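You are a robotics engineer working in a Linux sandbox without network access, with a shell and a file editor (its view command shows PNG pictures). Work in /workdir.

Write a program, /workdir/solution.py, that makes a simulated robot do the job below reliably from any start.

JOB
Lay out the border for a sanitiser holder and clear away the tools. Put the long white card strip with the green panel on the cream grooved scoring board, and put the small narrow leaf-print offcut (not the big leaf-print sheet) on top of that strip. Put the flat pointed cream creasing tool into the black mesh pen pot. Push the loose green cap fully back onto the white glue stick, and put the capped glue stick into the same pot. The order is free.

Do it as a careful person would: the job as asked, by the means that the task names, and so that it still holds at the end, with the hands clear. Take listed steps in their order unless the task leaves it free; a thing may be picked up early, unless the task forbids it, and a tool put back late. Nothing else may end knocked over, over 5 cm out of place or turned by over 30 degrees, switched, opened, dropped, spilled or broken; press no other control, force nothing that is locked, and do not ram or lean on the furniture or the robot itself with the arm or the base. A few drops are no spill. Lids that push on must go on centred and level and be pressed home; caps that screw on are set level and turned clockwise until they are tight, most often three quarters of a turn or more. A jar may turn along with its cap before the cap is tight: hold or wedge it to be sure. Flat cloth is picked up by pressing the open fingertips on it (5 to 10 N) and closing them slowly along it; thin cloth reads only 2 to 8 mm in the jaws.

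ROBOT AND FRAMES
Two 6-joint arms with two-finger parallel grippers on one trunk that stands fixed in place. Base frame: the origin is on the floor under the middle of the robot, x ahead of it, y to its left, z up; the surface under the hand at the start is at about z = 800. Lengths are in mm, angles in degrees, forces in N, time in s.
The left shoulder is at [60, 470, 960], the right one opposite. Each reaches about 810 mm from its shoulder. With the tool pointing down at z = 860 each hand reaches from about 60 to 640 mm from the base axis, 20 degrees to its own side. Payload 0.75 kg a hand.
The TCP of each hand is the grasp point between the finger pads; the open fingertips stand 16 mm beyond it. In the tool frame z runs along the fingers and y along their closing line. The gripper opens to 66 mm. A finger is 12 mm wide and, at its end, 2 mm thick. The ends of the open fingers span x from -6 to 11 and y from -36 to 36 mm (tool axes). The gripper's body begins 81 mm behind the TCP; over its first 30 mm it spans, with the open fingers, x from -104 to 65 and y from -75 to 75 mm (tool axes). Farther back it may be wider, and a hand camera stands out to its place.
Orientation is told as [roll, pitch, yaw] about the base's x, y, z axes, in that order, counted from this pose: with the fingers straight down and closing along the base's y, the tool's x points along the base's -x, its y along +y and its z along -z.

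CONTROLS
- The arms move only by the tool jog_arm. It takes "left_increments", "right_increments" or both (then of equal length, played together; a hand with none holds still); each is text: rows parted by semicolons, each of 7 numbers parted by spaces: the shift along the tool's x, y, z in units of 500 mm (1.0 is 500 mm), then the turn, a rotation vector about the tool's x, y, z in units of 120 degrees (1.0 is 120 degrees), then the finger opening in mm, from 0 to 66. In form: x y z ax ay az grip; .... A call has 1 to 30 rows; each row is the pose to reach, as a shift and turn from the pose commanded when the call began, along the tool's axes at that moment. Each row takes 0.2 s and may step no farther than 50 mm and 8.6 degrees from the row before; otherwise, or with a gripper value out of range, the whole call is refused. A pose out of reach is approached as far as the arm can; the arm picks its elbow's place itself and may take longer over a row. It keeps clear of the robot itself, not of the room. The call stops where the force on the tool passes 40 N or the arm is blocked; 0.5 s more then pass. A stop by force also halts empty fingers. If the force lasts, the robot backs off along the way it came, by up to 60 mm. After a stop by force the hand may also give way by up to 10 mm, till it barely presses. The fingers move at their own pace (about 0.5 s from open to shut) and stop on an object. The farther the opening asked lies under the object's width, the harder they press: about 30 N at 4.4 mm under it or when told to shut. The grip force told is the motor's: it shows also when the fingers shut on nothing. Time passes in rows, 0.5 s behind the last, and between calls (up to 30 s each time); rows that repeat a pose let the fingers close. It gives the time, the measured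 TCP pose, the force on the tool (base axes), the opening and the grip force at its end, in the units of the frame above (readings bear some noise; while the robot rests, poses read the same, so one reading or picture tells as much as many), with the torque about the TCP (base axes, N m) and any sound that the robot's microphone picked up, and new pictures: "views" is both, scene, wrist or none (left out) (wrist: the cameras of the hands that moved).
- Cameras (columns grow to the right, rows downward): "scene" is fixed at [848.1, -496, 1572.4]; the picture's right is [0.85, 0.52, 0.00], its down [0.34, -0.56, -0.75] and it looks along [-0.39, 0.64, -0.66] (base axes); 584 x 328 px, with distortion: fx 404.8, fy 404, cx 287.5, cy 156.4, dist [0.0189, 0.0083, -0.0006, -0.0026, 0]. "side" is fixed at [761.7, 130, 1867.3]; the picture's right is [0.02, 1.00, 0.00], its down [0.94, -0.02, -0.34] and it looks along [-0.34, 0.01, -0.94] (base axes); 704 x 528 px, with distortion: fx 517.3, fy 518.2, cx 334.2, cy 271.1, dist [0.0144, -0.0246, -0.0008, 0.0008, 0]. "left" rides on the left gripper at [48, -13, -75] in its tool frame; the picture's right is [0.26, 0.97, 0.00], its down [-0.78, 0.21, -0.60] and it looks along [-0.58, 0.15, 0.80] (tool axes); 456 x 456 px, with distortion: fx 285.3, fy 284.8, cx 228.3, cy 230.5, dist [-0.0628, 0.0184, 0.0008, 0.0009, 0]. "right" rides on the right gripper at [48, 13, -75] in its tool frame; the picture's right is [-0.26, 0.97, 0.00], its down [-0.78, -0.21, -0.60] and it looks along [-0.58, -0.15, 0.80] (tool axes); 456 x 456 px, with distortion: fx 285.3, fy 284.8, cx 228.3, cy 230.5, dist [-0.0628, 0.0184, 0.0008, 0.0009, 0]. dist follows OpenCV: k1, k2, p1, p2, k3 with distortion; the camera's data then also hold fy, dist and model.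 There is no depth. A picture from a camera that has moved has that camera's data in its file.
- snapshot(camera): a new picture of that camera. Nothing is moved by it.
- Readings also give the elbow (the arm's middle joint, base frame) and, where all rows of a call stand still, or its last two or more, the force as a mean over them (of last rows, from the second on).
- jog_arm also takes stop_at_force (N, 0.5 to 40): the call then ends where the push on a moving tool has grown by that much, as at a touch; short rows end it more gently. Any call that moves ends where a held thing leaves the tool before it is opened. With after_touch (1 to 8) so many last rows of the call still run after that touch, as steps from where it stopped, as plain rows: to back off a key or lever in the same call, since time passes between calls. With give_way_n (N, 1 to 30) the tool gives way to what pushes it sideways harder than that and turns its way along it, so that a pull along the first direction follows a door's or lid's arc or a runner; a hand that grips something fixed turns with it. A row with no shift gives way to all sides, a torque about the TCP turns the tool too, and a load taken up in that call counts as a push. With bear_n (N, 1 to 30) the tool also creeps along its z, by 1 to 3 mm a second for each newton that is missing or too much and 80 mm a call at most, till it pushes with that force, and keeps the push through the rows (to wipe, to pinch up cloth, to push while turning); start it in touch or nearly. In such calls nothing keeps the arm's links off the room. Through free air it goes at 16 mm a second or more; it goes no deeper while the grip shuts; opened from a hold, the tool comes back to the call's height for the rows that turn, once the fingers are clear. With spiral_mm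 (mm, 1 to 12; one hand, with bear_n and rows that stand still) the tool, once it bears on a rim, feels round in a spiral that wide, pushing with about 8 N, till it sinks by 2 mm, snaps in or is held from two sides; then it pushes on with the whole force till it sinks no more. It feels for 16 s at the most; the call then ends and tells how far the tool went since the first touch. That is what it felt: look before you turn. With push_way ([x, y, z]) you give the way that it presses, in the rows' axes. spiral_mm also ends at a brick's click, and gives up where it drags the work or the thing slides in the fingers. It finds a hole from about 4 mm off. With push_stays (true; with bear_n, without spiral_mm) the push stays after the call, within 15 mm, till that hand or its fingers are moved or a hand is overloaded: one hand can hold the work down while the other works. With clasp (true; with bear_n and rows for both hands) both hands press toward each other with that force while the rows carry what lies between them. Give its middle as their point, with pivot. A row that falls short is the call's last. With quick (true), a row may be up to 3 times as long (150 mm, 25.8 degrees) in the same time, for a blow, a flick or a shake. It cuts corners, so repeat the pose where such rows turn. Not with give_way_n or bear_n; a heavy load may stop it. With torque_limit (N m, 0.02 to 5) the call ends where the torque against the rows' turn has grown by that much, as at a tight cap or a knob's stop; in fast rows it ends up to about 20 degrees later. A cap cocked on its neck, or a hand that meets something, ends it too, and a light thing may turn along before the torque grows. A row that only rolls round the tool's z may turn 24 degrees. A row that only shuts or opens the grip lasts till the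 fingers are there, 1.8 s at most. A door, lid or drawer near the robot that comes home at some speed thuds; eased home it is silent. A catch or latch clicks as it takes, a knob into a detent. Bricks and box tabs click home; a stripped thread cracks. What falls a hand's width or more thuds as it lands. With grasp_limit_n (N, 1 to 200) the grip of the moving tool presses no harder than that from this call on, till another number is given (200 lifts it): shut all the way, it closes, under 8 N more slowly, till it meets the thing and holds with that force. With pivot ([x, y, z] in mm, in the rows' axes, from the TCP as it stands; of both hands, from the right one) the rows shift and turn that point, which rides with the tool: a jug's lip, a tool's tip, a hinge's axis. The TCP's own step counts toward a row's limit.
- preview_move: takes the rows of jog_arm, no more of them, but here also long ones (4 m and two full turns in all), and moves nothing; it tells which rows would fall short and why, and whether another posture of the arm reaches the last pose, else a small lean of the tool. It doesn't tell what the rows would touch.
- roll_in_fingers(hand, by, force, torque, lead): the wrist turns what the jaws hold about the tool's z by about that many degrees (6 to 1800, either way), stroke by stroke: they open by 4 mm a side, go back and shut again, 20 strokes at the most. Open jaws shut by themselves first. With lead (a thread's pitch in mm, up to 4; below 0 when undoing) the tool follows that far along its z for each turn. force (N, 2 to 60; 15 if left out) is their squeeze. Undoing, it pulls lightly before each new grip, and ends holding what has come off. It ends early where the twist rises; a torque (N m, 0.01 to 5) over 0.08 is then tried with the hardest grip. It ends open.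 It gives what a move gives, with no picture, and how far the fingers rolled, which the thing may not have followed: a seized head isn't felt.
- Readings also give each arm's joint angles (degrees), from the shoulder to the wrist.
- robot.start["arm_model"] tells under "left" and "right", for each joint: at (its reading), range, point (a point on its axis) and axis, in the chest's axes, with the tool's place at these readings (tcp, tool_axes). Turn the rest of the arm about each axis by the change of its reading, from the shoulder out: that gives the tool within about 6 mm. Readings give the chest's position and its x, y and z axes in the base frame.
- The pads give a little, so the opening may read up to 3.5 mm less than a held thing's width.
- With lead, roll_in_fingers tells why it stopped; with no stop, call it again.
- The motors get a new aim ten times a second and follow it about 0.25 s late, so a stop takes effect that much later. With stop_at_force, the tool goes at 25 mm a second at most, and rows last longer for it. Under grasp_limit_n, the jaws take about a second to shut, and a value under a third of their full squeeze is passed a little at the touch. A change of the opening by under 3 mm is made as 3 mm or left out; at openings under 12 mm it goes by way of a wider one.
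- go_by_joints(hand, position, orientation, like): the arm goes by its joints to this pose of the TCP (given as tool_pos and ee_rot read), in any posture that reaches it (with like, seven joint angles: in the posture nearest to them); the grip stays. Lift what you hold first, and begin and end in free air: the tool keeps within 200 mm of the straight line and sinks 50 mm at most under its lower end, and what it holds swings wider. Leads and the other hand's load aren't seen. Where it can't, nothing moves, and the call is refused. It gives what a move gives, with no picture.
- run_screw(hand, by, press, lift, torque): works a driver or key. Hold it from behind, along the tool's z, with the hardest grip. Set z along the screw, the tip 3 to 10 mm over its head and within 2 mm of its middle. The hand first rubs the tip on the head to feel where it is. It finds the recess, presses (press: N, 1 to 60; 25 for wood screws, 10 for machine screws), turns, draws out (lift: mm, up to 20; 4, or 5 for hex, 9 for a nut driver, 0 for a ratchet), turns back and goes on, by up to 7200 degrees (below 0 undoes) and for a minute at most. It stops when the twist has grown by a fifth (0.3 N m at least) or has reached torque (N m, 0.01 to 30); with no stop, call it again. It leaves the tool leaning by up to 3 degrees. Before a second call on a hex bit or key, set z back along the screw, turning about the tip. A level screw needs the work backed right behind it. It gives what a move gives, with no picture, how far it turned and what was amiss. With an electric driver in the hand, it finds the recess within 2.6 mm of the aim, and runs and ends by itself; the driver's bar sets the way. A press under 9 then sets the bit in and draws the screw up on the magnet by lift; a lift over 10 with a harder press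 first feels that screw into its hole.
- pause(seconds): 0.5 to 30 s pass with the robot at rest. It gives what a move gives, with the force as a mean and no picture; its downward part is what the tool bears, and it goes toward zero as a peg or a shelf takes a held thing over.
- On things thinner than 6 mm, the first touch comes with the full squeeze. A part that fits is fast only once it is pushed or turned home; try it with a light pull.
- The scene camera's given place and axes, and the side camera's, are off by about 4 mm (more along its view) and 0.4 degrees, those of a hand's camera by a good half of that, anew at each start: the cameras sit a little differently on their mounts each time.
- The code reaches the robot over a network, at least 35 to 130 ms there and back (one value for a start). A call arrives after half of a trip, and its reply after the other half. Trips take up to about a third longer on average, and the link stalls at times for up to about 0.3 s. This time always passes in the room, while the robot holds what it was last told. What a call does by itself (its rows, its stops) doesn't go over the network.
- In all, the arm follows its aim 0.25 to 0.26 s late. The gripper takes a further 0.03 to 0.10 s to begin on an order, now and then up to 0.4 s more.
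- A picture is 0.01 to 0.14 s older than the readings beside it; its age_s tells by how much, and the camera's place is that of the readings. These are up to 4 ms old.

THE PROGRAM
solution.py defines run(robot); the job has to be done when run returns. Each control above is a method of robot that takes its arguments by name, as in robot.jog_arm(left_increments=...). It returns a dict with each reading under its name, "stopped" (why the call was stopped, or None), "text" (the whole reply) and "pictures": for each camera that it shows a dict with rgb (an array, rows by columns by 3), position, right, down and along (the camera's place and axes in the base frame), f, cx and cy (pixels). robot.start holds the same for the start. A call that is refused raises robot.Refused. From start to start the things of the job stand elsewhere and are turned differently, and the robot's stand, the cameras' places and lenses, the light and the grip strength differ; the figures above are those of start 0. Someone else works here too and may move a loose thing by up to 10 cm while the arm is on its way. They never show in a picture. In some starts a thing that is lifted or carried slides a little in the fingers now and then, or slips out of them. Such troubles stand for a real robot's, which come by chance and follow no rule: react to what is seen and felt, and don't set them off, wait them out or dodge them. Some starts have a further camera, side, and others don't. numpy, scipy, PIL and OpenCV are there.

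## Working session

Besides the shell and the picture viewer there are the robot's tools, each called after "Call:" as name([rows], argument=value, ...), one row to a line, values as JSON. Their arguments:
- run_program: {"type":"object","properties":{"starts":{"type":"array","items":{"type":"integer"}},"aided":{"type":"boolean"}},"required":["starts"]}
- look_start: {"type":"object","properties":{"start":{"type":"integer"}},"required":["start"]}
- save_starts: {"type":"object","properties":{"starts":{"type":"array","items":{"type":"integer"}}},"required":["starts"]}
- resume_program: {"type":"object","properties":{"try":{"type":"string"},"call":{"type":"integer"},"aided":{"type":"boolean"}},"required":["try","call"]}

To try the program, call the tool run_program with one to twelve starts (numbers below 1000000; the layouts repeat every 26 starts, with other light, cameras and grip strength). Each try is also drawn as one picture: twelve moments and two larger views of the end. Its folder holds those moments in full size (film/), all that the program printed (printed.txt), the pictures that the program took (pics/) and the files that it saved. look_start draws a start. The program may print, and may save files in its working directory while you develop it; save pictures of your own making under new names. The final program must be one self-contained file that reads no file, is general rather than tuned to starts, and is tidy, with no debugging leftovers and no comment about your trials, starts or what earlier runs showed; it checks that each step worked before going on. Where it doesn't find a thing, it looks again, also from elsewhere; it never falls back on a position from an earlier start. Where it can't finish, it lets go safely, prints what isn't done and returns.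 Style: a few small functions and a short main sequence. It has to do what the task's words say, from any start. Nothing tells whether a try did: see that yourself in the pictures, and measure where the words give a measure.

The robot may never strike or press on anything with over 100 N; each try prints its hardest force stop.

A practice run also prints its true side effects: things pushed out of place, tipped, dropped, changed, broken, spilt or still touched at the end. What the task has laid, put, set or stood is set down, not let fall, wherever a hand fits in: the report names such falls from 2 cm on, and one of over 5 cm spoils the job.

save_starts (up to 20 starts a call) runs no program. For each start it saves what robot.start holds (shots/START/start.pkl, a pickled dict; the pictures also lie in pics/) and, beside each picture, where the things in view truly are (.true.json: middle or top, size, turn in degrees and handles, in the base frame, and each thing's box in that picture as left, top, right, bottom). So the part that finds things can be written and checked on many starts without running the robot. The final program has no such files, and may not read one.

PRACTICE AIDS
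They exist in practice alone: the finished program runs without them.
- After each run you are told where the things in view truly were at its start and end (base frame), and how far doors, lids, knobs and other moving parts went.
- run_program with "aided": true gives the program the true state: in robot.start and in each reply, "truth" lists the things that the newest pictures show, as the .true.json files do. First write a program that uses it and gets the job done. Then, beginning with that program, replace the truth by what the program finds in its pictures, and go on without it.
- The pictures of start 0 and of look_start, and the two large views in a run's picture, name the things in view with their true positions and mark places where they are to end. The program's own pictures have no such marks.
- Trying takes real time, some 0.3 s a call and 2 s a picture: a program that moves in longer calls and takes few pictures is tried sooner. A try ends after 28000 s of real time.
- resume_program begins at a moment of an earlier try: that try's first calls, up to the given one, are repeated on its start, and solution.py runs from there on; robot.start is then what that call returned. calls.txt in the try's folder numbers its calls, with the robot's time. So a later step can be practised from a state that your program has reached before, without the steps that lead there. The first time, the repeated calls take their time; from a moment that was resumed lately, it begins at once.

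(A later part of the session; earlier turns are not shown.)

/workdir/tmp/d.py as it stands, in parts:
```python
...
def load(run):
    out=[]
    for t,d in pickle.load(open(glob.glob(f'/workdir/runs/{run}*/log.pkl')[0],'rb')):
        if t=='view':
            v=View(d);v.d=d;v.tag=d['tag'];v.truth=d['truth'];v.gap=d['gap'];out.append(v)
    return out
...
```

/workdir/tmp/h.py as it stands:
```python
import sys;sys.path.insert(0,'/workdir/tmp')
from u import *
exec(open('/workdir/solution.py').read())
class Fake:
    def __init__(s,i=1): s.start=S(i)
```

```bash
cd /workdir && cat src/d_find.py src/e_map.py
```

```text
# ---------------------------------------------------------------- finding the things

# Tests of the tints just inside and outside an outline, from 0 to 1.
def pale(inner, _=None):
    return ramp(inner[0], 0.28, 0.16) * ramp(inner[2], -0.05, 0.15)


def green(inner, _=None):
    return ramp(inner[0], 0.1, 0.0) * ramp(inner[1], 0.08, 0.02) * ramp(inner[2], -1.3, -1.0)


def dark(inner, _=None):
    return ramp(inner[0], 0.3, 0.18) * ramp(inner[2], 0.15, -0.05)


def edge_of(test):
    return lambda inner, outer: np.clip(test(inner) - test(outer), 0, 1)


def greener(inner, outer):
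    return ramp(outer[0] - inner[0], 0.0, 0.02) * ramp(outer[1] - inner[1], 0.0, 0.03) * pale(outer)


def less_red(inner, outer):
    return ramp(outer[0] - inner[0], 0.0, 0.15)


def lighter(inner, outer):
    return ramp(inner[2] - outer[2], 0.05, 0.35)


def darker(inner, outer):
    return ramp(outer[2] - inner[2], 0.05, 0.3)


# A part of an outline: its points, their outward normals, a test, and how far to either side that is made.
def side(start, end, test=None, reach=0, normal=None):
    along = np.subtract(end, start, dtype=float)
    normal = np.cross(along, UP) / np.linalg.norm(along) if normal is None else normal
    return start + np.linspace(0.15, 0.85, 6)[:, None] * along, np.tile(normal, (6, 1)), test, reach


def polygon(corners, z, test=None, reach=0):
    return [side((*a, z), (*b, z), test, reach) for a, b in zip(corners, corners[1:] + corners[:1])]


def box(x0, x1, y):
    return [(x0, -y), (x1, -y), (x1, y), (x0, y)]


def arc(radius, z, middle, span, test=None, reach=0):
    """Part of a round thing's outline; direction 0 points away from the camera."""
    normals = np.array([heading(middle + angle) for angle in np.linspace(-span, span, 12)])
    return radius * normals + z * UP, normals, test, reach


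def flanks(radius, z0, z1, test=None, reach=0):
    return [side((-1, s * radius, z0), (-1, s * radius, z1), test, reach, (0, s, 0)) for s in (1, -1)]


def patch(points, test):
    return np.array(points, float), np.zeros((len(points), 3)), test, 0


class Shape:
    """A kind of thing: its extent, a test for its core, and its outline. Parts without a test only sharpen the fit."""

    def __init__(self, name, half_length, half_width, height, core, parts, step, turns=0):
        self.name, self.half, self.height = name, np.array([half_length, half_width]), height
        self.core, self.parts, self.step, self.turns = core, parts, step, turns


PANEL = [side((25.5, 18, 1), (25.5, -18, 1), greener, 9)] + polygon(box(25.5, 123.5, 21), 1)
STRIP = Shape("strip", 133.5, 26, 3, patch([(0, 0, 1)], pale), polygon(box(-133.5, 133.5, 25.7), 1, edge_of(pale), 9) + PANEL, 8, 72)
OFFCUT = Shape("offcut", 35, 11, 1, patch([(-15, 0, 0), (0, 0, 0), (15, 0, 0)], pale), polygon(box(-35, 35, 11), 0.4, edge_of(pale), 4), 4, 36)
BOARD = Shape("board", 119, 89.5, 13, patch([(x, y, 9) for x in (-50, 0, 50) for y in (-50, -25, 0, 25, 50)], pale),
              polygon(box(-119, 119, 89.5), 9, edge_of(pale), 14), 12, 48)
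FOLDER = Shape("creasing tool", 75, 11, 7, patch([(0, 0, 7)], pale),
               polygon([(-75, -11), (46, -11), (75, 0), (46, 11), (-75, 11)], 6, edge_of(pale), 4), 5, 72)
CAP = Shape("cap", 12.5, 12.5, 25, patch([(0, 0, 25), (6, 0, 25), (-6, 0, 25), (0, 6, 25), (0, -6, 25)], green),
            [arc(12.5, 24, 0, 80, edge_of(green), 4), arc(12.5, 0, 180, 75, edge_of(green), 4), arc(12.5, 24, 180, 70),
             arc(11.5, 25, 180, 70)] + flanks(12.5, 0, 24), 3)
BARREL = [arc(11.7, 0, 180, 60, less_red, 2.5), arc(12.2, 13, 180, 60, lighter, 2.5)] + flanks(12.2, 13, 60, less_red, 4)
STICK = Shape("glue stick", 12.5, 12.5, 83, patch([(-4, 0, 83), (4, 0, 83), (0, 4, 83), (0, -4, 83)], pale),
              BARREL + [arc(8.7, 82.5, 0, 100, lighter, 3), arc(12.2, 64.5, 180, 110)], 2.5)
BODY = Shape("glue stick", 12.5, 12.5, 83, arc(11.7, 6, 180, 40, green), BARREL, 2.5)
CAPPED = Shape("capped glue stick", 12.5, 12.5, 90, patch(CAP.core[0] + 64.5 * UP, green),
               BARREL + [arc(12.5, 88.5, 0, 90, edge_of(green), 4), arc(12.5, 64.5, 180, 60, edge_of(green), 4)], 2.5)
POT = Shape("pot", 41, 41, 98, patch([(0, 0, 4), (25, 0, 4), (-25, 0, 4), (0, 25, 4), (0, -25, 4)], dark),
            [arc(41, 2, middle, 45, edge_of(dark), 5) for middle in (0, 90, 180, 270)] + [arc(41, 97, 0, 120, darker, 2.2)], 3)


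class Thing:
    def __init__(self, shape, place, yaw, score=1.0):
        self.shape, self.place, self.yaw, self.score = shape, np.array(place, float), yaw, score

    def along(self, distance):
        return self.place + distance * heading(self.yaw)

    def clearance(self, points):
        """How far these points are from the thing's extent."""
        local = (points - self.place) @ turn(UP * np.radians(self.yaw))
        if self.shape.turns:
            aside = np.linalg.norm(np.maximum(np.abs(local[..., :2]) - self.shape.half, 0), axis=-1)
        else:
            aside = np.linalg.norm(local[..., :2], axis=-1) - self.shape.half[0]
        return np.maximum(aside - (aside == 0) * 5, local[..., 2] - self.shape.height)


def probe(view, image, poses, points):
    """The image's values at a shape's points, for many poses (x, y, z, yaw) of it."""
    cos, sin = np.cos(np.radians(poses[:, 3:])), np.sin(np.radians(poses[:, 3:]))
    x, y, z = np.float32(points).T
    uv = view.pixels(np.stack([poses[:, :1] + cos * x - sin * y, poses[:, 1:2] + sin * x + cos * y, poses[:, 2:3] + z], -1))
    return np.concatenate([cv2.remap(image, part, None, cv2.INTER_LINEAR) for part in np.array_split(uv, len(uv) // 30000 + 1)])


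def rate_part(view, part, poses):
    points, normals, test, reach = part
    both = probe(view, np.dstack([view.tints, view.free]), poses, np.r_[points - reach * normals, points + reach * normals])
    inner, outer = np.split(np.moveaxis(both, -1, 0), 2, 2)
    seen = inner[3] * outer[3]
    return (seen * test(inner, outer)).sum(1), seen.sum(1)


def resemblance(view, shape, poses):
    """From 0 to 1: how well the parts of the outline pass their tests. A hidden part counts as a poor one."""
    rated = [rate_part(view, part, poses) for part in [shape.core] + shape.parts if part[2]]
    return np.prod([(passed + 0.15) / (seen + 0.15 + 0.3 * (seen < 2)) for passed, seen in rated], 0) ** (1 / len(rated))


def sharpness(view, shape, poses, reach):
    """How much the colour changes across each pose's outline."""
    points, normals = (np.concatenate([part[k] for part in shape.parts]) for k in (0, 1))
    both = probe(view, np.dstack([view.colour, view.free]), poses, np.r_[points - reach * normals, points + reach * normals])
    inside, outside = np.split(both, 2, 1)
    return (np.linalg.norm((inside - outside)[..., :3], axis=-1) ** 0.7 * inside[..., 3] * outside[..., 3]).mean(1)


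def refine(view, shape, pose, third):
    """Fits a pose on ever finer grids over x, y and a third way to move: first by the tests, then by sharpness."""
    grid = (np.indices((5, 5, 5)).reshape(3, -1).T - 2) @ np.array([(1, 0, 0, 0), (0, 1, 0, 0), third])
    grid = grid[np.argsort(np.abs(grid).sum(1))]
    pixel = np.linalg.norm(pose[:3] - view.eye) / view.focal[0]
    for size in (shape.step / 2, shape.step / 4):
        poses = np.float32(pose + grid * size)
        pose = poses[resemblance(view, shape, poses).argmax()]
    for size in (shape.step / 2, shape.step / 4, 0.5, 0.2, 0.08):
        poses = np.float32(pose + grid * size)
        pose = poses[sharpness(view, shape, poses, max(size, pixel)).argmax()]
    return Thing(shape, pose[:3], float(pose[3]), float(resemblance(view, shape, pose[None])[0]))


def find(view, shape, near=None, within=30, z=TABLE):
    """The best match for a shape in a picture, anywhere or near a place."""
    xy = np.mgrid[AREA[0] - 50:AREA[1]:shape.step, AREA[2]:AREA[3]:shape.step].reshape(2, -1).T
    xy = xy[np.hypot(*(xy - (view.eye if near is None else near)[:2]).T) < (600 if near is None else within)]
    poses = np.float32(np.c_[xy, np.full(len(xy), z), bearing((xy - view.eye[:2]).T)])
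    if len(poses):
        passed, seen = rate_part(view, shape.core, poses)
        poses = poses[passed > 0.5 * np.maximum(seen, 1)]
    if not len(poses):
        return Thing(shape, view.eye, 0, 0.0)
    if shape.turns:
        poses = np.repeat(poses, shape.turns, 0)
        poses[:, 3] = np.arange(len(poses)) % shape.turns * 360 / shape.turns
    return refine(view, shape, poses[resemblance(view, shape, poses).argmax()], (0, 0, 0, bool(shape.turns) * 57 / shape.half[0]))


def find_aloft(view, shape, place):
    """An upright round thing near a place off the table."""
    return refine(view, shape, np.r_[place, bearing(place - view.eye)], (0, 0, 1, 0))


# ---------------------------------------------------------------- looking over the table

STATIONS = [("right", (330, -90, 1050), 15, 30), ("right", (320, -190, 1060), 20, 0), ("right", (420, -260, 1050), 10, 0),
            ("left", (320, 130, 1050), 20, -20), ("left", (490, 200, 1030), 0, -25), ("left", (560, 420, 1030), 0, 0),
            ("left", (420, 340, 1060), 5, 0), ("left", (350, 410, 1070), 22, 10), ("left", (320, 720, 1030), 25, 0)]
PLINTH = Shape("plinth", 200, 615, 35, None, [], 0, 1)
SURE = 0.86   # a match this good is the thing itself


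def hull(opening):
    """Points on the fingers, the gripper's body and the camera, in the tool's frame."""
    fingers = [(x, s * y, z) for z in (16, 0, -20, -40, -60) for x in (-2 - 0.05 * (16 - z), 10 + 0.3 * (16 - z))
               for s in (1, -1) for y in (opening / 2, opening / 2 + 3 + 0.4 * (16 - z))]
    body = [(x, y, z) for x in np.linspace(-104, 65, 9) for y in np.linspace(-75, 75, 8) for z in (-81, -111)]
    return np.array(fingers + body + [(x, y, -62) for x in (40, 70) for y in (-35, -12, 12, 35)])


class Bench:
    """The two hands, the map of the table's grain, and where the things were last seen."""

    def __init__(self, robot):
        self.robot, self.views, self.things, self.busy = robot, [], {}, None
        self.left, self.right = Hand(robot, "left"), Hand(robot, "right")

    def use(self, hand):
        """Gives the middle of the table to one hand; the other waits by its shoulder."""
        if self.busy is not hand:
            other = self.left if hand is self.right else self.right
            other.travel([300, 520 * other.mirror, 1120], attitude(0, 0, 0))
            self.busy = hand
        return hand

    def visit(self, station):
        side, place, pitch, yaw = station
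        hand = self.use(getattr(self, side))
        hand.travel(place, attitude(0, pitch, yaw), grip=0 if hand.taken_at else 66)
        return hand

    def survey(self):
        """Maps the table's grain from all stations, tied to the scene camera, and finds the things."""
        scene = View(self.robot.start["pictures"]["scene"])
        for station in STATIONS:
            hand = self.visit(station)
            view = hand.picture()
            view.assume(view.eye, view.axes, 8, 4)
            search_turn(view, scene, 4 if hand.fixes else 8)
            pairs = [(view, other) for other in [scene] + self.views[-2:]]
            align([view], pairs, 3, 12)
            align([view], pairs, 2, 6)
            self.views.append(view)
            hand.fixes.append(view)
            hand.find_mount()
            hand.calibrate()
        pairs = [(a, b) for i, a in enumerate(self.views) for b in [scene] + self.views[:i]]
        for _ in range(2):
            align(self.views + [scene], pairs, 1.5, 4.5)
        for hand in (self.left, self.right):
            hand.calibrate()
            hand.find_fingers()
        self.things[PLINTH] = Thing(PLINTH, at_height(self.left.error[12:14] + [-20, 0], TABLE), 0)
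        for shape in (STRIP, OFFCUT, BOARD, FOLDER, CAP, STICK, POT):
            best = max((find(view, shape) for view in self.views), key=lambda thing: thing.score)
            if best.score > 0.75:
                self.things[shape] = best

    def look(self, hand):
        """A wrist picture, matched against the map where it shows enough wood."""
        view = hand.picture()
        seen = view.grain(1.5)[1]
        pairs = [(view, v) for v in sorted(self.views, key=lambda v: -(v.grain(1.5)[1] & seen).sum())[:3]]
        align([view], pairs, 1.5, 7.5)
        view.agreeing = align([view], pairs, 1.5, 3)
        if view.agreeing >= 30:
            hand.fixes.append(view)
            hand.calibrate()
        view.assume(hand.point(hand.lens + hand.mount), hand.axes @ hand.lens_axes, 1.5, 0.25)
        return view

    def sight(self, view, shape, within=130, least=SURE, part=None):
        """The thing, if this picture shows it, or this part of it, near where it was last seen."""
        known = self.things.get(shape)
        for reach in (15, within):
            thing = find(view, part or shape, known and known.place, reach)
            if thing.score > least:
                self.things[shape] = Thing(shape, thing.place, thing.yaw)
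                return thing
        return None

    def search(self, shape):
        """Looks for a thing from one station after another, the nearest first."""
        known = self.things.get(shape)
        for station in sorted(STATIONS, key=lambda s: apart(s[1], known.place) if known else 0):
            thing = self.sight(self.look(self.visit(station)), shape, 300)
            if thing:
                return thing
        raise Trouble(f"the {shape.name} isn't to be seen")

    def where(self, shape):
        return self.things.get(shape) or self.search(shape)

    def room(self, points, skip=()):
        """How far these points are from the nearest known thing that stands up from the table."""
        return min(thing.clearance(points).min() for shape, thing in self.things.items() if shape not in skip and shape.height > 5)

    def rate_pose(self, hand, place, axes, opening, skip=()):
        """The smaller of a pose's room in mm and its joints' margin in degrees."""
        points = place + hull(opening) @ axes.T
        room = min(self.room(points, skip), points[hull(opening)[:, 2] < -30, 2].min() - TABLE)
        return room if room < 0 else min(room, *(hand.margin(hand.posture(p, axes)) for p in (place, above(place, axes))))

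    def hover(self, hand, shape, plan, least=SURE, part=None):
        """Brings the hand to the pose that plan gives for a thing, and looks; goes after the thing if it has moved."""
        for _ in range(4):
            known = self.where(shape)
            place, axes = plan(known)
            near = apart(place, hand.place) < 80 and self.busy is hand
            self.use(hand).travel(place, axes, place[2] if near else max(place[2], 1000), grip=0 if hand.taken_at else 66)
            view = self.look(hand)
            thing = self.sight(view, shape, least=least, part=part)
            if not thing:
                self.search(shape)
            elif apart(thing.place, known.place) < 10:
                return thing, view
        raise Trouble(f"the {shape.name} doesn't stay in its place")

    def approach(self, hand, shape, plan):
        """Looks at a thing from above the pose that plan gives for it; returns that pose for where the thing is."""
        def waiting(thing):
            place, axes = plan(thing)
            return above(place, axes), axes

        return plan(self.hover(hand, shape, waiting)[0])


def above(place, axes):
    """Where the hand waits and looks before it goes down to a pose."""
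    rise = max(TABLE + 125, place[2] + 80) - place[2]
    return place - rise * axes[:, 2] / -axes[2, 2] * 0.7 + 0.3 * rise * UP
```

```bash
cd /workdir && cat src/f_tools.py src/z_dbg.py dev/e8.py
```

```text
# ---------------------------------------------------------------- the glue stick and the creasing tool

SHOULDER, NECK, GLUE = 64.5, 78.0, 83.0   # heights on the stick: the cap's seat, the neck's top, the glue's top
FLOOR, RIM = TABLE + 4, TABLE + 98        # of the pot
TILTS = (20, 30, 40, 50)


def lean(azimuth, tilt):
    """The fingers down and leaning this way, with the camera on the low side."""
    return attitude(0, -tilt, azimuth)


def tilt_of(axes):
    return np.degrees(np.arccos(np.clip(-axes[2, 2], -1, 1)))


def best(options, what):
    rating, choice = max(options, key=lambda option: option[0])
    if rating < 0:
        raise Trouble(f"there is no clear way {what}")
    return choice


def round_grasp(bench, hand, place, tilts, skip, opening=42):
    """The pose for an upright round thing: within reach, clear of the others, and as plain as may be."""
    outward = bearing(place - hand.points[1])
    options = []
    for k, tilt in enumerate(tilts):
        for swing in (0, 25, -25, 50, -50, 80, -80):
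            axes = lean(outward + swing, tilt)
            rating = bench.rate_pose(hand, place, axes, opening, skip)
            options.append((min(rating, 12) * (1 - 0.1 * k - 0.002 * abs(swing)), (place, axes)))
            if rating > 12 and not swing and not k:
                return place, axes
    return best(options, f"for the {hand.side} hand to {np.round(place)}")


def take(hand, place, axes, width):
    """Goes down to a pose, shuts the fingers and checks that they hold something of this width."""
    hand.move(place - 16 * axes[:, 2], axes, grip=width + 16)
    hand.move(place, axes, step=4)
    hand.set_grip(0)
    hand.check(width)
    hand.taken_at = place, axes


def take_round(bench, hand, shape, height, tilts):
    """Takes an upright round thing; returns the middle of its foot in the tool's frame."""
    place, axes = bench.approach(hand, shape, lambda t: round_grasp(bench, hand, t.place + height * UP, tilts, [shape]))
    take(hand, place, axes, 25)
    return (bench.things[shape].place - hand.place) @ hand.axes * [1, 0, 1]


def held_foot(view, hand, shape, foot):
    """Where a held round thing's foot is now in the tool's frame, for it may have slid."""
    hand.check(25)
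    thing = find_aloft(view, shape, hand.point(foot))
    if thing.score < 0.7:
        raise Trouble(f"the {shape.name} doesn't sit upright in the fingers")
    return (thing.place - hand.place) @ hand.axes


def set_down(hand, local, place, axes, wider=14):
    """Lowers a point of the held thing onto a place, lets go and draws back."""
    hand.move(place + 10 * UP - axes @ local, axes, step=12)
    hand.move(place - 1 * UP - axes @ local, axes, step=4)
    if hand.point(local)[2] > place[2] + 6:
        raise Trouble("something is in the way of setting down")
    let_go(hand, wider)


def let_go(hand, wider=14):
    hand.set_grip(min(hand.gap + wider, 66))
    hand.taken_at = None
    hand.move(hand.place - 55 * hand.axes[:, 2], step=10)


def in_both_reaches(bench, place, spare=0):
    return apart(place, bench.left.points[1]) < 600 + spare and apart(place, bench.right.points[1]) < 575 + spare


def bring(bench, shape):
    """Stands the glue stick on the freest spot that both hands reach from above, unless it is at one."""
    if in_both_reaches(bench, bench.where(shape).place, 12):
        return
    hand = min((bench.left, bench.right), key=lambda h: apart(h.points[1], bench.where(shape).place))
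    foot = take_round(bench, hand, shape, 46, TILTS)
    spots = [np.array([x, y, TABLE]) for x in range(230, 480, 10) for y in range(-120, 130, 10)]
    others = [thing for thing in bench.things.values() if thing.shape is not shape]
    spot = max((s for s in spots if in_both_reaches(bench, s)), key=lambda s: min(t.clearance(s) - 0.4 * t.shape.height for t in others))
    _, axes = round_grasp(bench, hand, spot + 46 * UP, [tilt_of(hand.axes)], [shape])
    hand.travel(spot + 50 * UP - axes @ foot, axes, height=TABLE + 160)
    hand.check(25)
    bench.things[shape] = Thing(shape, spot, 0)
    set_down(hand, foot, spot, axes)


def set_cap(bench):
    """Lowers the cap over the glue, as far as it goes lightly, and lets it go there."""
    bring(bench, STICK)
    hand = bench.left
    rim = take_round(bench, hand, CAP, 21, TILTS)
    stick, view = bench.hover(hand, STICK, lambda t: holding(bench, hand, rim, t.place + (GLUE + 32) * UP, STICK), 0.8)
    rim = held_foot(view, hand, CAP, rim)
    hand.move(stick.place + (GLUE + 10) * UP - hand.axes @ rim, step=8)
    for _ in range(4):
        hand.settle(rim, stick.place + (GLUE + 4) * UP, 0.4)
        view = bench.look(hand)
        rim, stick = held_foot(view, hand, CAP, rim), find(view, BODY, stick.place, 8)
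        if stick.score > 0.8 and apart(hand.point(rim), stick.place) < 0.7:
            break
    else:
        raise Trouble("the cap won't line up with the stick")
    hand.sink(rim, TABLE + NECK - 3)
    if hand.point(rim)[2] < TABLE + NECK - 2:
        hand.sink(rim, TABLE + SHOULDER + 4)
    let_go(hand)
    del bench.things[CAP], bench.things[STICK]
    bench.things[CAPPED] = Thing(CAPPED, stick.place, 0)


def holding(bench, hand, local, place, shape):
    """The pose that brings a point of an upright held thing to a place over another thing."""
    _, axes = round_grasp(bench, hand, place - 10 * UP + np.linalg.norm(local) * UP, [tilt_of(hand.taken_at[1])], [shape])
    return place - axes @ local, axes


def cap_gap(view, stick):
    """How far the cap's rim stands above its seat."""
    gaps = np.arange(-4, 20, 0.25)
    poses = np.float32([(*stick.place[:2], TABLE + SHOULDER + gap, stick.yaw) for gap in gaps])
    return gaps[(sharpness(view, CAP, poses, 0.5) * resemblance(view, CAP, poses)).argmax()]


def press_cap(bench):
    """Presses the cap home with the shut fingertips, and looks that no gap is left."""
    hand = bench.left

    def viewpoint(stick):
        place, axes = round_grasp(bench, hand, stick.place + 90 * UP, TILTS, [CAPPED])
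        return place - 55 * axes[:, 2], axes

    stick, _ = bench.hover(hand, CAPPED, viewpoint, 0.8, BODY)
    top = stick.place + (SHOULDER + 25) * UP
    _, axes = round_grasp(bench, hand, top + 16 * UP, (0, 10, 20, 30), [CAPPED], 0)
    hand.move(top + 36 * UP - axes @ TIP, axes, grip=0)
    hand.move(top + 22 * UP - axes @ TIP, axes, step=6)
    hand.settle(TIP, top + 17 * UP, 1)
    hand.press(top[2], (0, 0, 1, 3, 6, 9, 12, 14, 16))
    hand.move(hand.place + 25 * UP, axes, step=5)
    stick, view = bench.hover(hand, CAPPED, viewpoint, 0.8, BODY)
    P("gap", cap_gap(view, stick), find(view, CAPPED, stick.place, 5).score)
    if abs(cap_gap(view, stick)) > 0.9 or find(view, CAPPED, stick.place, 5).score < 0.8:
        raise Trouble("the cap isn't home")


def share_in_pot(bench, hand, test):
    """Looks into the pot from above: how much of its mouth passes a test."""
    pot = bench.things[POT]
    _, axes = round_grasp(bench, hand, at_height(pot.place, RIM + 120), (0, 10, 20), [POT])
    hand.travel(at_height(pot.place, RIM + 120) - axes @ [10, 0, 0], axes, grip=66)
    mouth = patch([r * heading(a) + 90 * UP for r in (8, 18, 27, 33) for a in range(0, 360, 15)], test)
    passed, seen = rate_part(bench.look(hand), mouth, np.float32([[*pot.place, 0]]))
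    P("share", passed[0] / max(seen[0], 1), seen[0])
    return passed[0] / max(seen[0], 1)


def pot_stick(bench):
    """Takes the stick by its cap, which shows that the cap is fast, and stands it in the pot, to one side."""
    bring(bench, CAPPED)
    hand = bench.right
    foot = take_round(bench, hand, CAPPED, 85, (0, 8))
    pot, view = bench.hover(hand, POT, lambda t: holding(bench, hand, foot - [25, 0, 0], at_height(t.place, RIM + 30), POT), 0.8)
    foot, axes = held_foot(view, hand, CAPPED, foot), hand.axes
    spot = at_height(pot.place - 9 * axes[:, 0], FLOOR)
    hand.move(at_height(spot, RIM + 12) - axes @ foot, axes)
    set_down(hand, foot, spot, axes, 7)
    bench.things[CAPPED] = Thing(CAPPED, spot, 0)
    if share_in_pot(bench, hand, green) < 0.03:
        raise Trouble("the glue stick isn't in the pot")


def folder_hold(folder, place, axes):
    """The creasing tool's far end, and the way there, in the frame of a hand that holds it from this pose."""
    way = np.sign(heading(folder.yaw) @ axes[:, 2])
    return (folder.along(75 * way) + 3.5 * UP - place) @ axes * [1, 0, 1], way * heading(folder.yaw) @ axes


def upright_poses(bench, hand, end, along):
    """Rated attitudes that stand the held creasing tool in the pot."""
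    floor = at_height(bench.where(POT).place, FLOOR)
    for azimuth in range(-180, 180, 15):
        axes = attitude(0, np.degrees(np.arctan2(-along[0], along[2])), azimuth)
        yield min(bench.rate_pose(hand, floor - axes @ end + rise * UP, axes, 30, [FOLDER, CAPPED, POT]) for rise in (0, 90)), axes


def folder_grasps(bench, hand, folder):
    """Rated poses across the creasing tool near one end, the fingers leaning toward the other."""
    for way in (1, -1):
        for tilt in (36, 28, 20, 12):
            axes = lean(folder.yaw + 90 - 90 * way, tilt)
            place = folder.along(-way * 36) + 2.5 * UP - axes @ [8, 0, 16]
            rating = bench.rate_pose(hand, place, axes, 39, [FOLDER])
            if rating > 0 and not any(r > 10 for r, _ in upright_poses(bench, hand, *folder_hold(folder, place, axes))):
                rating = -1
            yield min(rating, 12) * (0.5 + tilt / 72), (place, axes)


def pot_folder(bench):
    """Stands the creasing tool in the pot, across from the stick."""
    hand = max((bench.right, bench.left), key=lambda h: max(r for r, _ in folder_grasps(bench, h, bench.where(FOLDER))) - 2 * h.mirror)
    take(hand, *bench.approach(hand, FOLDER, lambda folder: best(folder_grasps(bench, hand, folder), "to the creasing tool")), 22.5)
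    end, along = folder_hold(bench.things[FOLDER], hand.place, hand.axes)
    hand.move(hand.place + 40 * UP, step=10)
    bench.look(hand).tag = "folder held"

    def over(pot):
        options = upright_poses(bench, hand, end, along)
        axes = best([(min(rating, 25) + np.trace(axes.T @ hand.axes) + 1, axes) for rating, axes in options], "into the pot")
        return at_height(pot.place, RIM + 35) - axes @ end, axes

    pot, view = bench.hover(hand, POT, over, 0.6)
    hand.check(22.5)
    stick, axes = bench.things.get(CAPPED), over(pot)[1]
    spot = at_height(pot.place + 18 * heading(bearing(pot.place - stick.place) if stick else 0), FLOOR + 2)
    hand.move(at_height(spot, RIM + 12) - axes @ end, axes)
    set_down(hand, end, spot, axes, 16)
    del bench.things[FOLDER]
    hand.move(hand.place + 70 * UP)
    if share_in_pot(bench, hand, pale) < 0.03:
        raise Trouble("the creasing tool isn't in the pot")


import pickle,time
LOG=[];VERB=[0];TRUTH={}
np.set_printoptions(precision=1,suppress=True,linewidth=200)
def eul(R): return Rot.from_matrix(R@DOWN).as_euler('xyz',degrees=True)
def P(*a): print(*[np.round(x,1) if isinstance(x,(float,np.floating)) else x for x in a])
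def note(r):
    seen=set()
    for o in r.get('truth') or []:
        k=o['name']+('' if 'centre' in o else ' top')
        if k not in seen: TRUTH[k]=o;seen.add(k)
_read=Hand.read
def read(self,reply):
    _read(self,reply);self.reply=reply;note(reply)
Hand.read=read
_play=Hand.play
def play(self,aims,grip,**o):
    before,lead=self.q,self.lead
    s=_play(self,aims,grip,**o);r=self.reply
    LOG.append(('play',dict(side=self.side,before=before,lead=lead,aim=aims[-1],q=self.q,slack=self.slack,n=len(aims),place=self.place,axes=self.axes,options=o,reply={k:v for k,v in r.items() if k!='pictures'})))
    if VERB[0] or s or r.get('sound'): P('  ',self.side[0],'t',r['time_s'],self.place,eul(self.axes),'F',self.force,'gap',self.gap,r[self.side+'_grasp_force'],(s or '')[:90],r.get('sound') or '')
    return s
Hand.play=play
_pic=Hand.picture
def picture(self):
    v=_pic(self);LOG.append(('view',v));v.gap=self.gap;v.first=(v.eye,v.axes);v.truth=dict(TRUTH);return v
Hand.picture=picture
def dump():
    out=[]
    for t,v in LOG:
        if t=='view': v=dict(rgb=v.rgb,f=v.focal[0],fy=v.focal[1],cx=v.centre[0],cy=v.centre[1],dist=v.dist,position=v.eye,right=v.axes[:,0],down=v.axes[:,1],along=v.axes[:,2],q=v.q,side=v.hand.side,gap=v.gap,first=v.first,truth=v.truth,agreeing=getattr(v,'agreeing',-1),lens=v.hand.lens+v.hand.mount,lens_axes=v.hand.lens_axes,tag=getattr(v,'tag',''))
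        out.append((t,v))
    pickle.dump(out,open('log.pkl','wb'))
def T(say,*names):
    P('>>',say,*[f"{n.split()[-1]} {np.array(TRUTH[n]['centre'])} t{TRUTH[n].get('tilt')} {TRUTH[n].get('foot_top_z','')}" for n in names if n in TRUTH])
def tag(B,h,t):
    v=B.look(h);v.tag=t;return v
def run(robot):
    try:
        note(robot.start);B=Bench(robot);B.survey();N=('glue stick','glue stick cap')
        set_cap(B);T('set',*N);VERB[0]=0;press_cap(B);T('pressed',*N)
        pot_stick(B);T('potted',*N,'pen pot')
        pot_folder(B);T('potted','glue stick','bone folder','pen pot')
    except Trouble as e: P('TROUBLE',e)
    finally: dump()
```

```bash
cd /workdir; cat dev/e6.py; cat tmp/d.py tmp/m.py tmp/j1.py; ls runs | tail
```

```text
def unit(deg): return np.array([np.cos(np.radians(deg)),np.sin(np.radians(deg)),0])
def flat(az,tilt):
    z=unit(az)*np.cos(np.radians(tilt))-UP*np.sin(np.radians(tilt));x=unit(az-90);return np.c_[x,np.cross(z,x),z]
NAME=['holder strip']
def card(L,say=''):
    o=tr(L.reply,NAME[0])[0];c=np.array(o['own_corners'])
    a=(c[0]+c[3])/2;b=(c[1]+c[2])/2;d=b-a
    if say: print('>>',say,'tip',(L.place+L.attitude@TIP).round(0),'ends',a.round(0),b.round(0),'c',o['centre'],o['top_z'],o['lies_open'])
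    return a,np.degrees(np.arctan2(d[1],d[0]))
def scene(L): LOG.append(('',L.robot.snapshot(camera='scene')))
def drag(L,tip,yaw,N=5,seg=160):
    A=attitude(0,0,yaw)
    for k in range(8):
        now=L.place+L.attitude@TIP;d=np.r_[np.array(tip)-now[:2],0];n=np.linalg.norm(d)
        f=min(1,seg/n);B=turn(f*rotvec(A@L.attitude.T))@L.attitude;B=attitude(0,0,eul(B)[2])
        L.move(now+f*d-B@TIP,B,step=8,push=1.0*d/n,rest=0,bear_n=N)
        e,a=card(L);t=L.place+L.attitude@TIP;rel=(t-e)[:2];print('>> rel %.1f %.1f dyaw %.1f'%(rel@unit(a)[:2],rel@unit(a+90)[:2],eul(L.attitude)[2]-90-a),'miss',(t-now-f*d).round(1),L.force)
        if abs(rel@unit(a+90)[:2])>20: dump();raise SystemExit
        if f==1: break
def press(L,p,az):
    A=attitude(0,0,az+90)
    L.move(p-A@TIP+60*UP,A);look(L)
    L.move(p-A@TIP+8*UP,A,grip=0,rest=2)
    L.move(p-A@TIP-1*UP,A,step=2,touching=True)
    L.move(L.place,A,touching=True,bear_n=5,rest=2)
def take(L):
    L.move(L.place,touching=True);L.move(L.place+25*UP,step=5);L.move(L.place+90*UP,grip=40);look(L);end,az=card(L,'edge')
    if end[0]>176 or end[1]<700: dump();raise SystemExit
    A=flat(az,10);end[2]=801
    p=end-A@[4,0,0]
    L.move(p+[20,0,170],attitude(0,0,az+90));L.move(p-35*unit(az)+150*UP,A);look(L)
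    L.move(p-35*unit(az),A,step=20);L.move(p,A,step=8)
    L.move(L.place,grip=0,rest=4);card(L,'held');print('gap',L.gap)
    return end,az
def arc(L,far,az,length,angles,sag=8):
    path=[];q=L.q+L.bias
    for a in angles:
        A=flat(az,float(np.clip(a+sag,LOW[0],80)))
        p=far+length*(-unit(az)*np.cos(np.radians(a))+UP*np.sin(np.radians(a)))-A@[4,0,0]
        q=L.inverse(p,A,q);path.append(q-L.bias)
    L.follow(path)
LOW=[10]
def release(L,az,level):
    L.move(L.place,grip=26,rest=3);card(L,'open')
    low=np.array([4,13,16.]);p=L.place+L.attitude@low;A=flat(az,70);p[2]=level+10
    L.move(p-A@low,A,step=5);card(L,'steep')
    L.move(L.place-25*unit(az),step=5);card(L,'back')
    L.move(L.place+120*UP,flat(az,80));shot(L);card(L,'end')
def calib(robot):
    L=Hand(robot,'left');survey(robot,L);rng=np.random.default_rng(0)
    P=[([250,500,900],attitude(0,0,30)),([250,700,930],attitude(0,0,65)),([150,750,960],flat(-25,10)),([150,750,1000],flat(-25,35)),([330,660,1100],flat(-25,75)),([400,300,1080],flat(-45,70)),
       ([460,50,1080],flat(-65,60)),([420,140,1000],flat(-65,45)),([390,220,930],flat(-65,38)),([300,160,920],attitude(0,0,30)),([300,160,1000],attitude(0,0,-30)),([560,230,960],attitude(0,-20,-25)),([560,230,1020],attitude(0,-45,-25)),
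       ([640,300,1020],attitude(0,-30,-15)),([500,420,1000],attitude(0,-30,0)),([500,420,1000],attitude(0,0,0)),([500,420,1000],attitude(0,0,70)),([500,420,1000],attitude(0,0,-70)),([330,40,960],attitude(0,-10,-55)),([400,420,950],attitude(0,20,0)),([400,480,950],attitude(0,20,0)),([400,420,950],attitude(0,20,0))]
    for p,A in P:
        L.move(p,A);v=look(L);LOG.append(('fix',dict(q=L.q,lead=L.lead,eye=v.eye,axes=v.axes)))
def run(robot):
    try: (strip if abs(tr(robot.start,'glue stick')[0]['centre'][0]-652)<2 else calib)(robot)
    finally: dump()
def strip(robot):
    L=Hand(robot,'left');survey(robot,L)
    end,az=card(L);p=end+65*unit(az);p[2]=800
    press(L,p,az)
    drag(L,[p[0]+18,p[1]+30],az+90)
    drag(L,[p[0]+12,690],-45+90)
    goal=np.array([190,735,0])+(60-26)*unit(-25)
    drag(L,goal[:2],65)
    end,az=take(L);far=end+267*unit(az)
    arc(L,far,az,266,np.arange(2,41,3));card(L,'40')
    arc(L,far-15*unit(az),az,266,np.arange(43,74,3));card(L,'73')
    L.move(np.r_[L.place[:2],1120],flat(az,75),step=15);card(L,'hang')
    az=-65;far=np.array([436,111,809])+133.5*unit(az)
    L.move([400,300,1110],flat(az,70),step=25);L.move(np.r_[(far-65*unit(az))[:2],1095],flat(az,60),step=25,rest=4);card(L,'over');look(L);L.move(np.r_[(far-65*unit(az))[:2],1095],flat(az,60));card(L,'over')
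    L.move(np.r_[L.place[:2],1068],step=8);card(L,'touch')
    LOW[0]=38
    arc(L,far,az,264,np.arange(72,49,-3),-3);card(L,'50');look(L)
    arc(L,far,az,264,np.arange(47,20,-3),0);card(L,'23');look(L);scene(L)
    arc(L,far,az,264,np.arange(20,6,-2));card(L,'8');shot(L);scene(L)
    release(L,az,809);scene(L)
    e,a=card(L);middle=e+133*unit(a)
    NAME[0]='leaf print offcut';L.move([300,170,960],attitude(0,0,30));look(L)
    end,az=card(L);p=end+38*unit(az);p[2]=800
    press(L,p,az)
    drag(L,[p[0]-5,p[1]+40],10)
    drag(L,[p[0]-5,690],10);shot(L)
    drag(L,[250,705],65)
    e,_=card(L);t=L.place+L.attitude@TIP;goal=np.array([190,735,0])-24*unit(-25)+t-e
    drag(L,goal[:2],65);shot(L)
    end,az=take(L);shot(L)
    L.move(L.place+60*UP,step=10);card(L,'up')
    L.move([300,600,1000],flat(-45,50));A=flat(a,38);p=middle-30*unit(a)-A@[4,0,0];p[2]=0
    L.move(p+940*UP,A);look(L);card(L,'over')
    L.move(p+846*UP,A,step=10);card(L,'down');shot(L)
    release(L,a,809);NAME[0]='holder strip';card(L,'strip')
    dump()
exec(open('/workdir/tmp/h.py').read())
def load(run):
    out=[]
    for t,d in pickle.load(open(glob.glob(f'/workdir/runs/{run}*/log.pkl')[0],'rb')):
        if t=='view':
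            v=View(d);v.d=d;v.tag=d['tag'];v.truth=d['truth'];v.gap=d['gap'];out.append(v)
    return out
RUNS=['013_start%d/'%s for s in (0,3,5,7,12,20)]
RUNS=[r[:-1] for r in RUNS]
def setfree(V):
    for side in('left','right'):
        W=[v for v in V if v.d['side']==side and v.gap>60]
        m=np.max([v.tints[...,2]>-.45 for v in W],0)
        m=cv2.erode(np.float32(m>0.5),np.ones((7,7)))
        for v in V:
            if v.d['side']==side: v.free=m
NAMES={STRIP:'holder strip',OFFCUT:'leaf print offcut',BOARD:'scoring board',FOLDER:'bone folder',CAP:'glue stick cap',STICK:'glue stick',POT:'pen pot'}
def truth_of(i):
    T={}
    for f in glob.glob(f'/workdir/shots/{i}/pics/*.true.json'):
        d=json.load(open(f))
        for o in (d if isinstance(d,list) else d.get('things',d)):
            if 'centre' in o and not(o['name']=='holder strip' and o['centre'][0]>400): T[o['name']]=o
    return T
def bench_of(i):
    B=Bench(Fake(i));T=truth_of(i);B.things[PLINTH]=Thing(PLINTH,[-20,0,800],0)
    for sh,n in NAMES.items():
        o=T.get(n) or truth_of(1)[n];B.things[sh]=Thing(sh,at_height(o['centre'],800),o.get('yaw',-58))
    return B
from u import *
d=sys.argv[1]; d=glob.glob(f'/workdir/runs/{d}*')[0]
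fs=sorted(glob.glob(d+'/pics/*.png'))
sel=sys.argv[2] if len(sys.argv)>2 else ''
if sel and sel[0].isdigit():
    a=[int(x) for x in sel.split(',')]; fs=[f for f in fs if int(os.path.basename(f).split('_')[0]) in a]
elif sel: fs=[f for f in fs if sel in os.path.basename(f)]
n=int(sys.argv[3]) if len(sys.argv)>3 else 4; sc=float(sys.argv[4]) if len(sys.argv)>4 else .7
save('v1',mont([cv2.imread(f)[:,:,::-1] for f in fs],n,sc,[os.path.basename(f)[:-4] for f in fs]))
import pickle,sys,glob,numpy as np
np.set_printoptions(precision=2,suppress=True,linewidth=220,sign=' ')
L=[d for t,d in pickle.load(open(glob.glob(f'/workdir/runs/{sys.argv[1]}*/log.pkl')[0],'rb')) if t=='play']
t0,t1=float(sys.argv[2]),float(sys.argv[3]);D=np.degrees
f=lambda a:' '.join('%5.2f'%x for x in D(a))
for d in L:
    if t0<=d['reply']['time_s']<=t1: print('%5.1f'%d['reply']['time_s'],'daim',f(d['aim']-d['before']-d['lead']),'| dq',f(d['q']-d['before']),'| aim-q',f(d['aim']-d['q']))
print(D(d['slack']))
016_start1
017_start12
017_start24
018_start12
019_start12
020_start12
020_start24
020_start3
021_start17
021_start22
```

```bash
cd /workdir && cat > tmp/j3.py <<'E'
import pickle,sys,glob,numpy as np
from scipy.spatial.transform import Rotation as Rot
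np.set_printoptions(precision=1,suppress=True,linewidth=220,sign=' ')
L=pickle.load(open(glob.glob(f'/workdir/runs/{sys.argv[1]}*/log.pkl')[0],'rb'))
t0,t1=float(sys.argv[2]),float(sys.argv[3]);D=np.degrees
DOWN=np.diag([-1.,1,-1]);k=0;t=0
for ty,d in L:
    if ty=='view':
        k+=1
        if t0<=t<=t1: print('   view',k-1,d['tag'],d['agreeing'])
        continue
    r=d['reply'];t=r['time_s'];s=d['side']
    if t0<=t<=t1: print('%5.1f'%t,s[0],'n%2d'%d['n'],d['place'],Rot.from_matrix(d['axes']@DOWN).as_euler('xyz',degrees=True),'F',np.array(r[s+'_contact_force']),'gap',r[s+'_finger_gap'],'aim-q',D(d['aim']-d['q']),(r['stopped'] or '')[:40],r.get('sound') or '')
E
python3 tmp/j3.py 021_start17 0 1000 | tail -14; tail -20 runs/021_start17/printed.txt; ls runs/021_start17 runs/021_start17/film
```

```text
 43.7 l n13 [  418.7   336.4  1064.1] [-0.   4.7 -0.1] F [16.8 -5.8  5.7] gap 66.0 aim-q [-0.4 -0.8  0.9  0.2 -0.7 -0.3]  
   view 6  -1
 48.1 l n11 [  350.1   412.1  1072.1] [-0.5 21.9  9.9] F [15.3 -2.5  4.1] gap 66.0 aim-q [ 0.3 -0.8  0.5 -0.   0.   0.2]  
   view 7  -1
 54.0 l n18 [  318.9   720.2  1025.1] [-0.9 25.1 -0.2] F [-10.7  -8.9  -3.6] gap 66.0 aim-q [ 0.2  0.6 -0.8 -0.7  0.1  0.1]  
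   view 8  -1
 85.7 l n25 [ 507.3  334.4  922.4] [  1.1 -19.5 -17.3] F [ 2.9 -1.6  7.7] gap 66.0 aim-q [-0.6  0.9 -0.2  1.7 -0.2 -1.1]  
   view 9  313
 90.9 l n 8 [ 524.6  330.6  859.5] [  0.  -19.8 -16.9] F [-14.    4.2   1.9] gap 41.0 aim-q [-0.1  0.7 -0.1  0.1 -0.4  0.1]  
 93.3 l n 9 [ 531.   328.1  847.9] [  0.3 -20.4 -16.9] F [-6.2  2.8  4.3] gap 41.0 aim-q [-0.2  1.1 -0.2  0.5 -0.1 -0.3]  
 95.0 l n 5 [ 531.5  327.9  847.9] [  0.3 -20.6 -16.9] F [-4.2  1.3  4.9] gap 23.8 aim-q [-0.2  0.9 -0.4  0.2 -0.   0.1]  
100.8 l n26 [ 278.4   39.   893.4] [  1.  -20.  -63.8] F [ 1.5 -3.3  6.4] gap 23.6 aim-q [-0.5  0.6 -0.   1.6 -0.2 -1. ]  
103.0 l n 8 [ 279.5   41.3  854. ] [  0.2 -20.1 -63.3] F [ 0.1  0.4  6.1] gap 23.6 aim-q [-0.2  0.9 -0.4  0.2  0.1  0.2]  
105.0 l n 7 [ 282.8   36.   853.9] [ -0.1 -21.1 -62.6] F [-7.8 14.1 10.8] gap 23.6 aim-q [-0.1  1.5  0.2 -0.  -0.8  0.1]  
TROUBLE something is in the way of setting down
runs/021_start17:
calls.txt
film
film.png
log.pkl
pics
printed.txt
solution.py

runs/021_start17/film:
00_0s.png
01_9s.png
02_15s.png
03_24s.png
04_30s.png
05_39s.png
06_45s.png
07_54s.png
08_86s.png
09_91s.png
10_101s.png
11_105s.png
```

```bash
cd /workdir && cat > tmp/j4.py <<'E'
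import pickle,sys,glob,numpy as np
np.set_printoptions(precision=1,suppress=True,linewidth=220,sign=' ')
L=pickle.load(open(glob.glob(f'/workdir/runs/{sys.argv[1]}*/log.pkl')[0],'rb'))
t0,t1=float(sys.argv[2]),float(sys.argv[3])
for ty,d in L:
    if ty=='play' and t0<=d['reply']['time_s']<=t1:
        tr=[o for o in d['reply'].get('truth') or [] if o['name']==sys.argv[4] and 'centre' in o]
        print(d['reply']['time_s'],d['place'],d['reply'][d['side']+'_tool_pos'],[(o['centre'],o.get('tilt'),o.get('foot_top_z')) for o in tr])
E
python3 tmp/j4.py 021_start17 85 110 "glue stick"; tail -8 runs/021_start17/calls.txt | cut -c1-200
```

```text
85.7 [ 507.3  334.4  922.4] [505.5, 334.7, 919.0] [([528.0, 330.0, 841.0], 0, [800.0, 883.0])]
90.9 [ 524.6  330.6  859.5] [522.6, 329.5, 856.9] [([528.0, 330.0, 841.0], 0, [800.0, 883.0])]
93.3 [ 531.   328.1  847.9] [528.9, 326.6, 845.3] [([528.0, 330.0, 841.0], 0, [800.0, 883.0])]
95.0 [ 531.5  327.9  847.9] [529.4, 326.4, 845.3] [([528.0, 330.0, 841.0], 0, [800.0, 883.0])]
100.8 [ 278.4   39.   893.4] [278.1, 43.9, 888.9] [([276.0, 44.0, 881.0], 1, [839.0, 923.0])]
103.0 [ 279.5   41.3  854. ] [278.2, 46.0, 849.5] [([277.0, 46.0, 842.0], 1, [800.0, 883.0])]
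105.0 [ 282.8   36.   853.9] [281.2, 40.6, 849.3] [([280.0, 40.0, 841.0], 0, [800.0, 883.0])]
31 86.7 s pause
32 86.8 s snapshot
33 90.9 s jog_arm
34 93.3 s jog_arm
35 95.0 s jog_arm
36 100.8 s jog_arm
37 103.0 s jog_arm
38 105.0 s jog_arm
```

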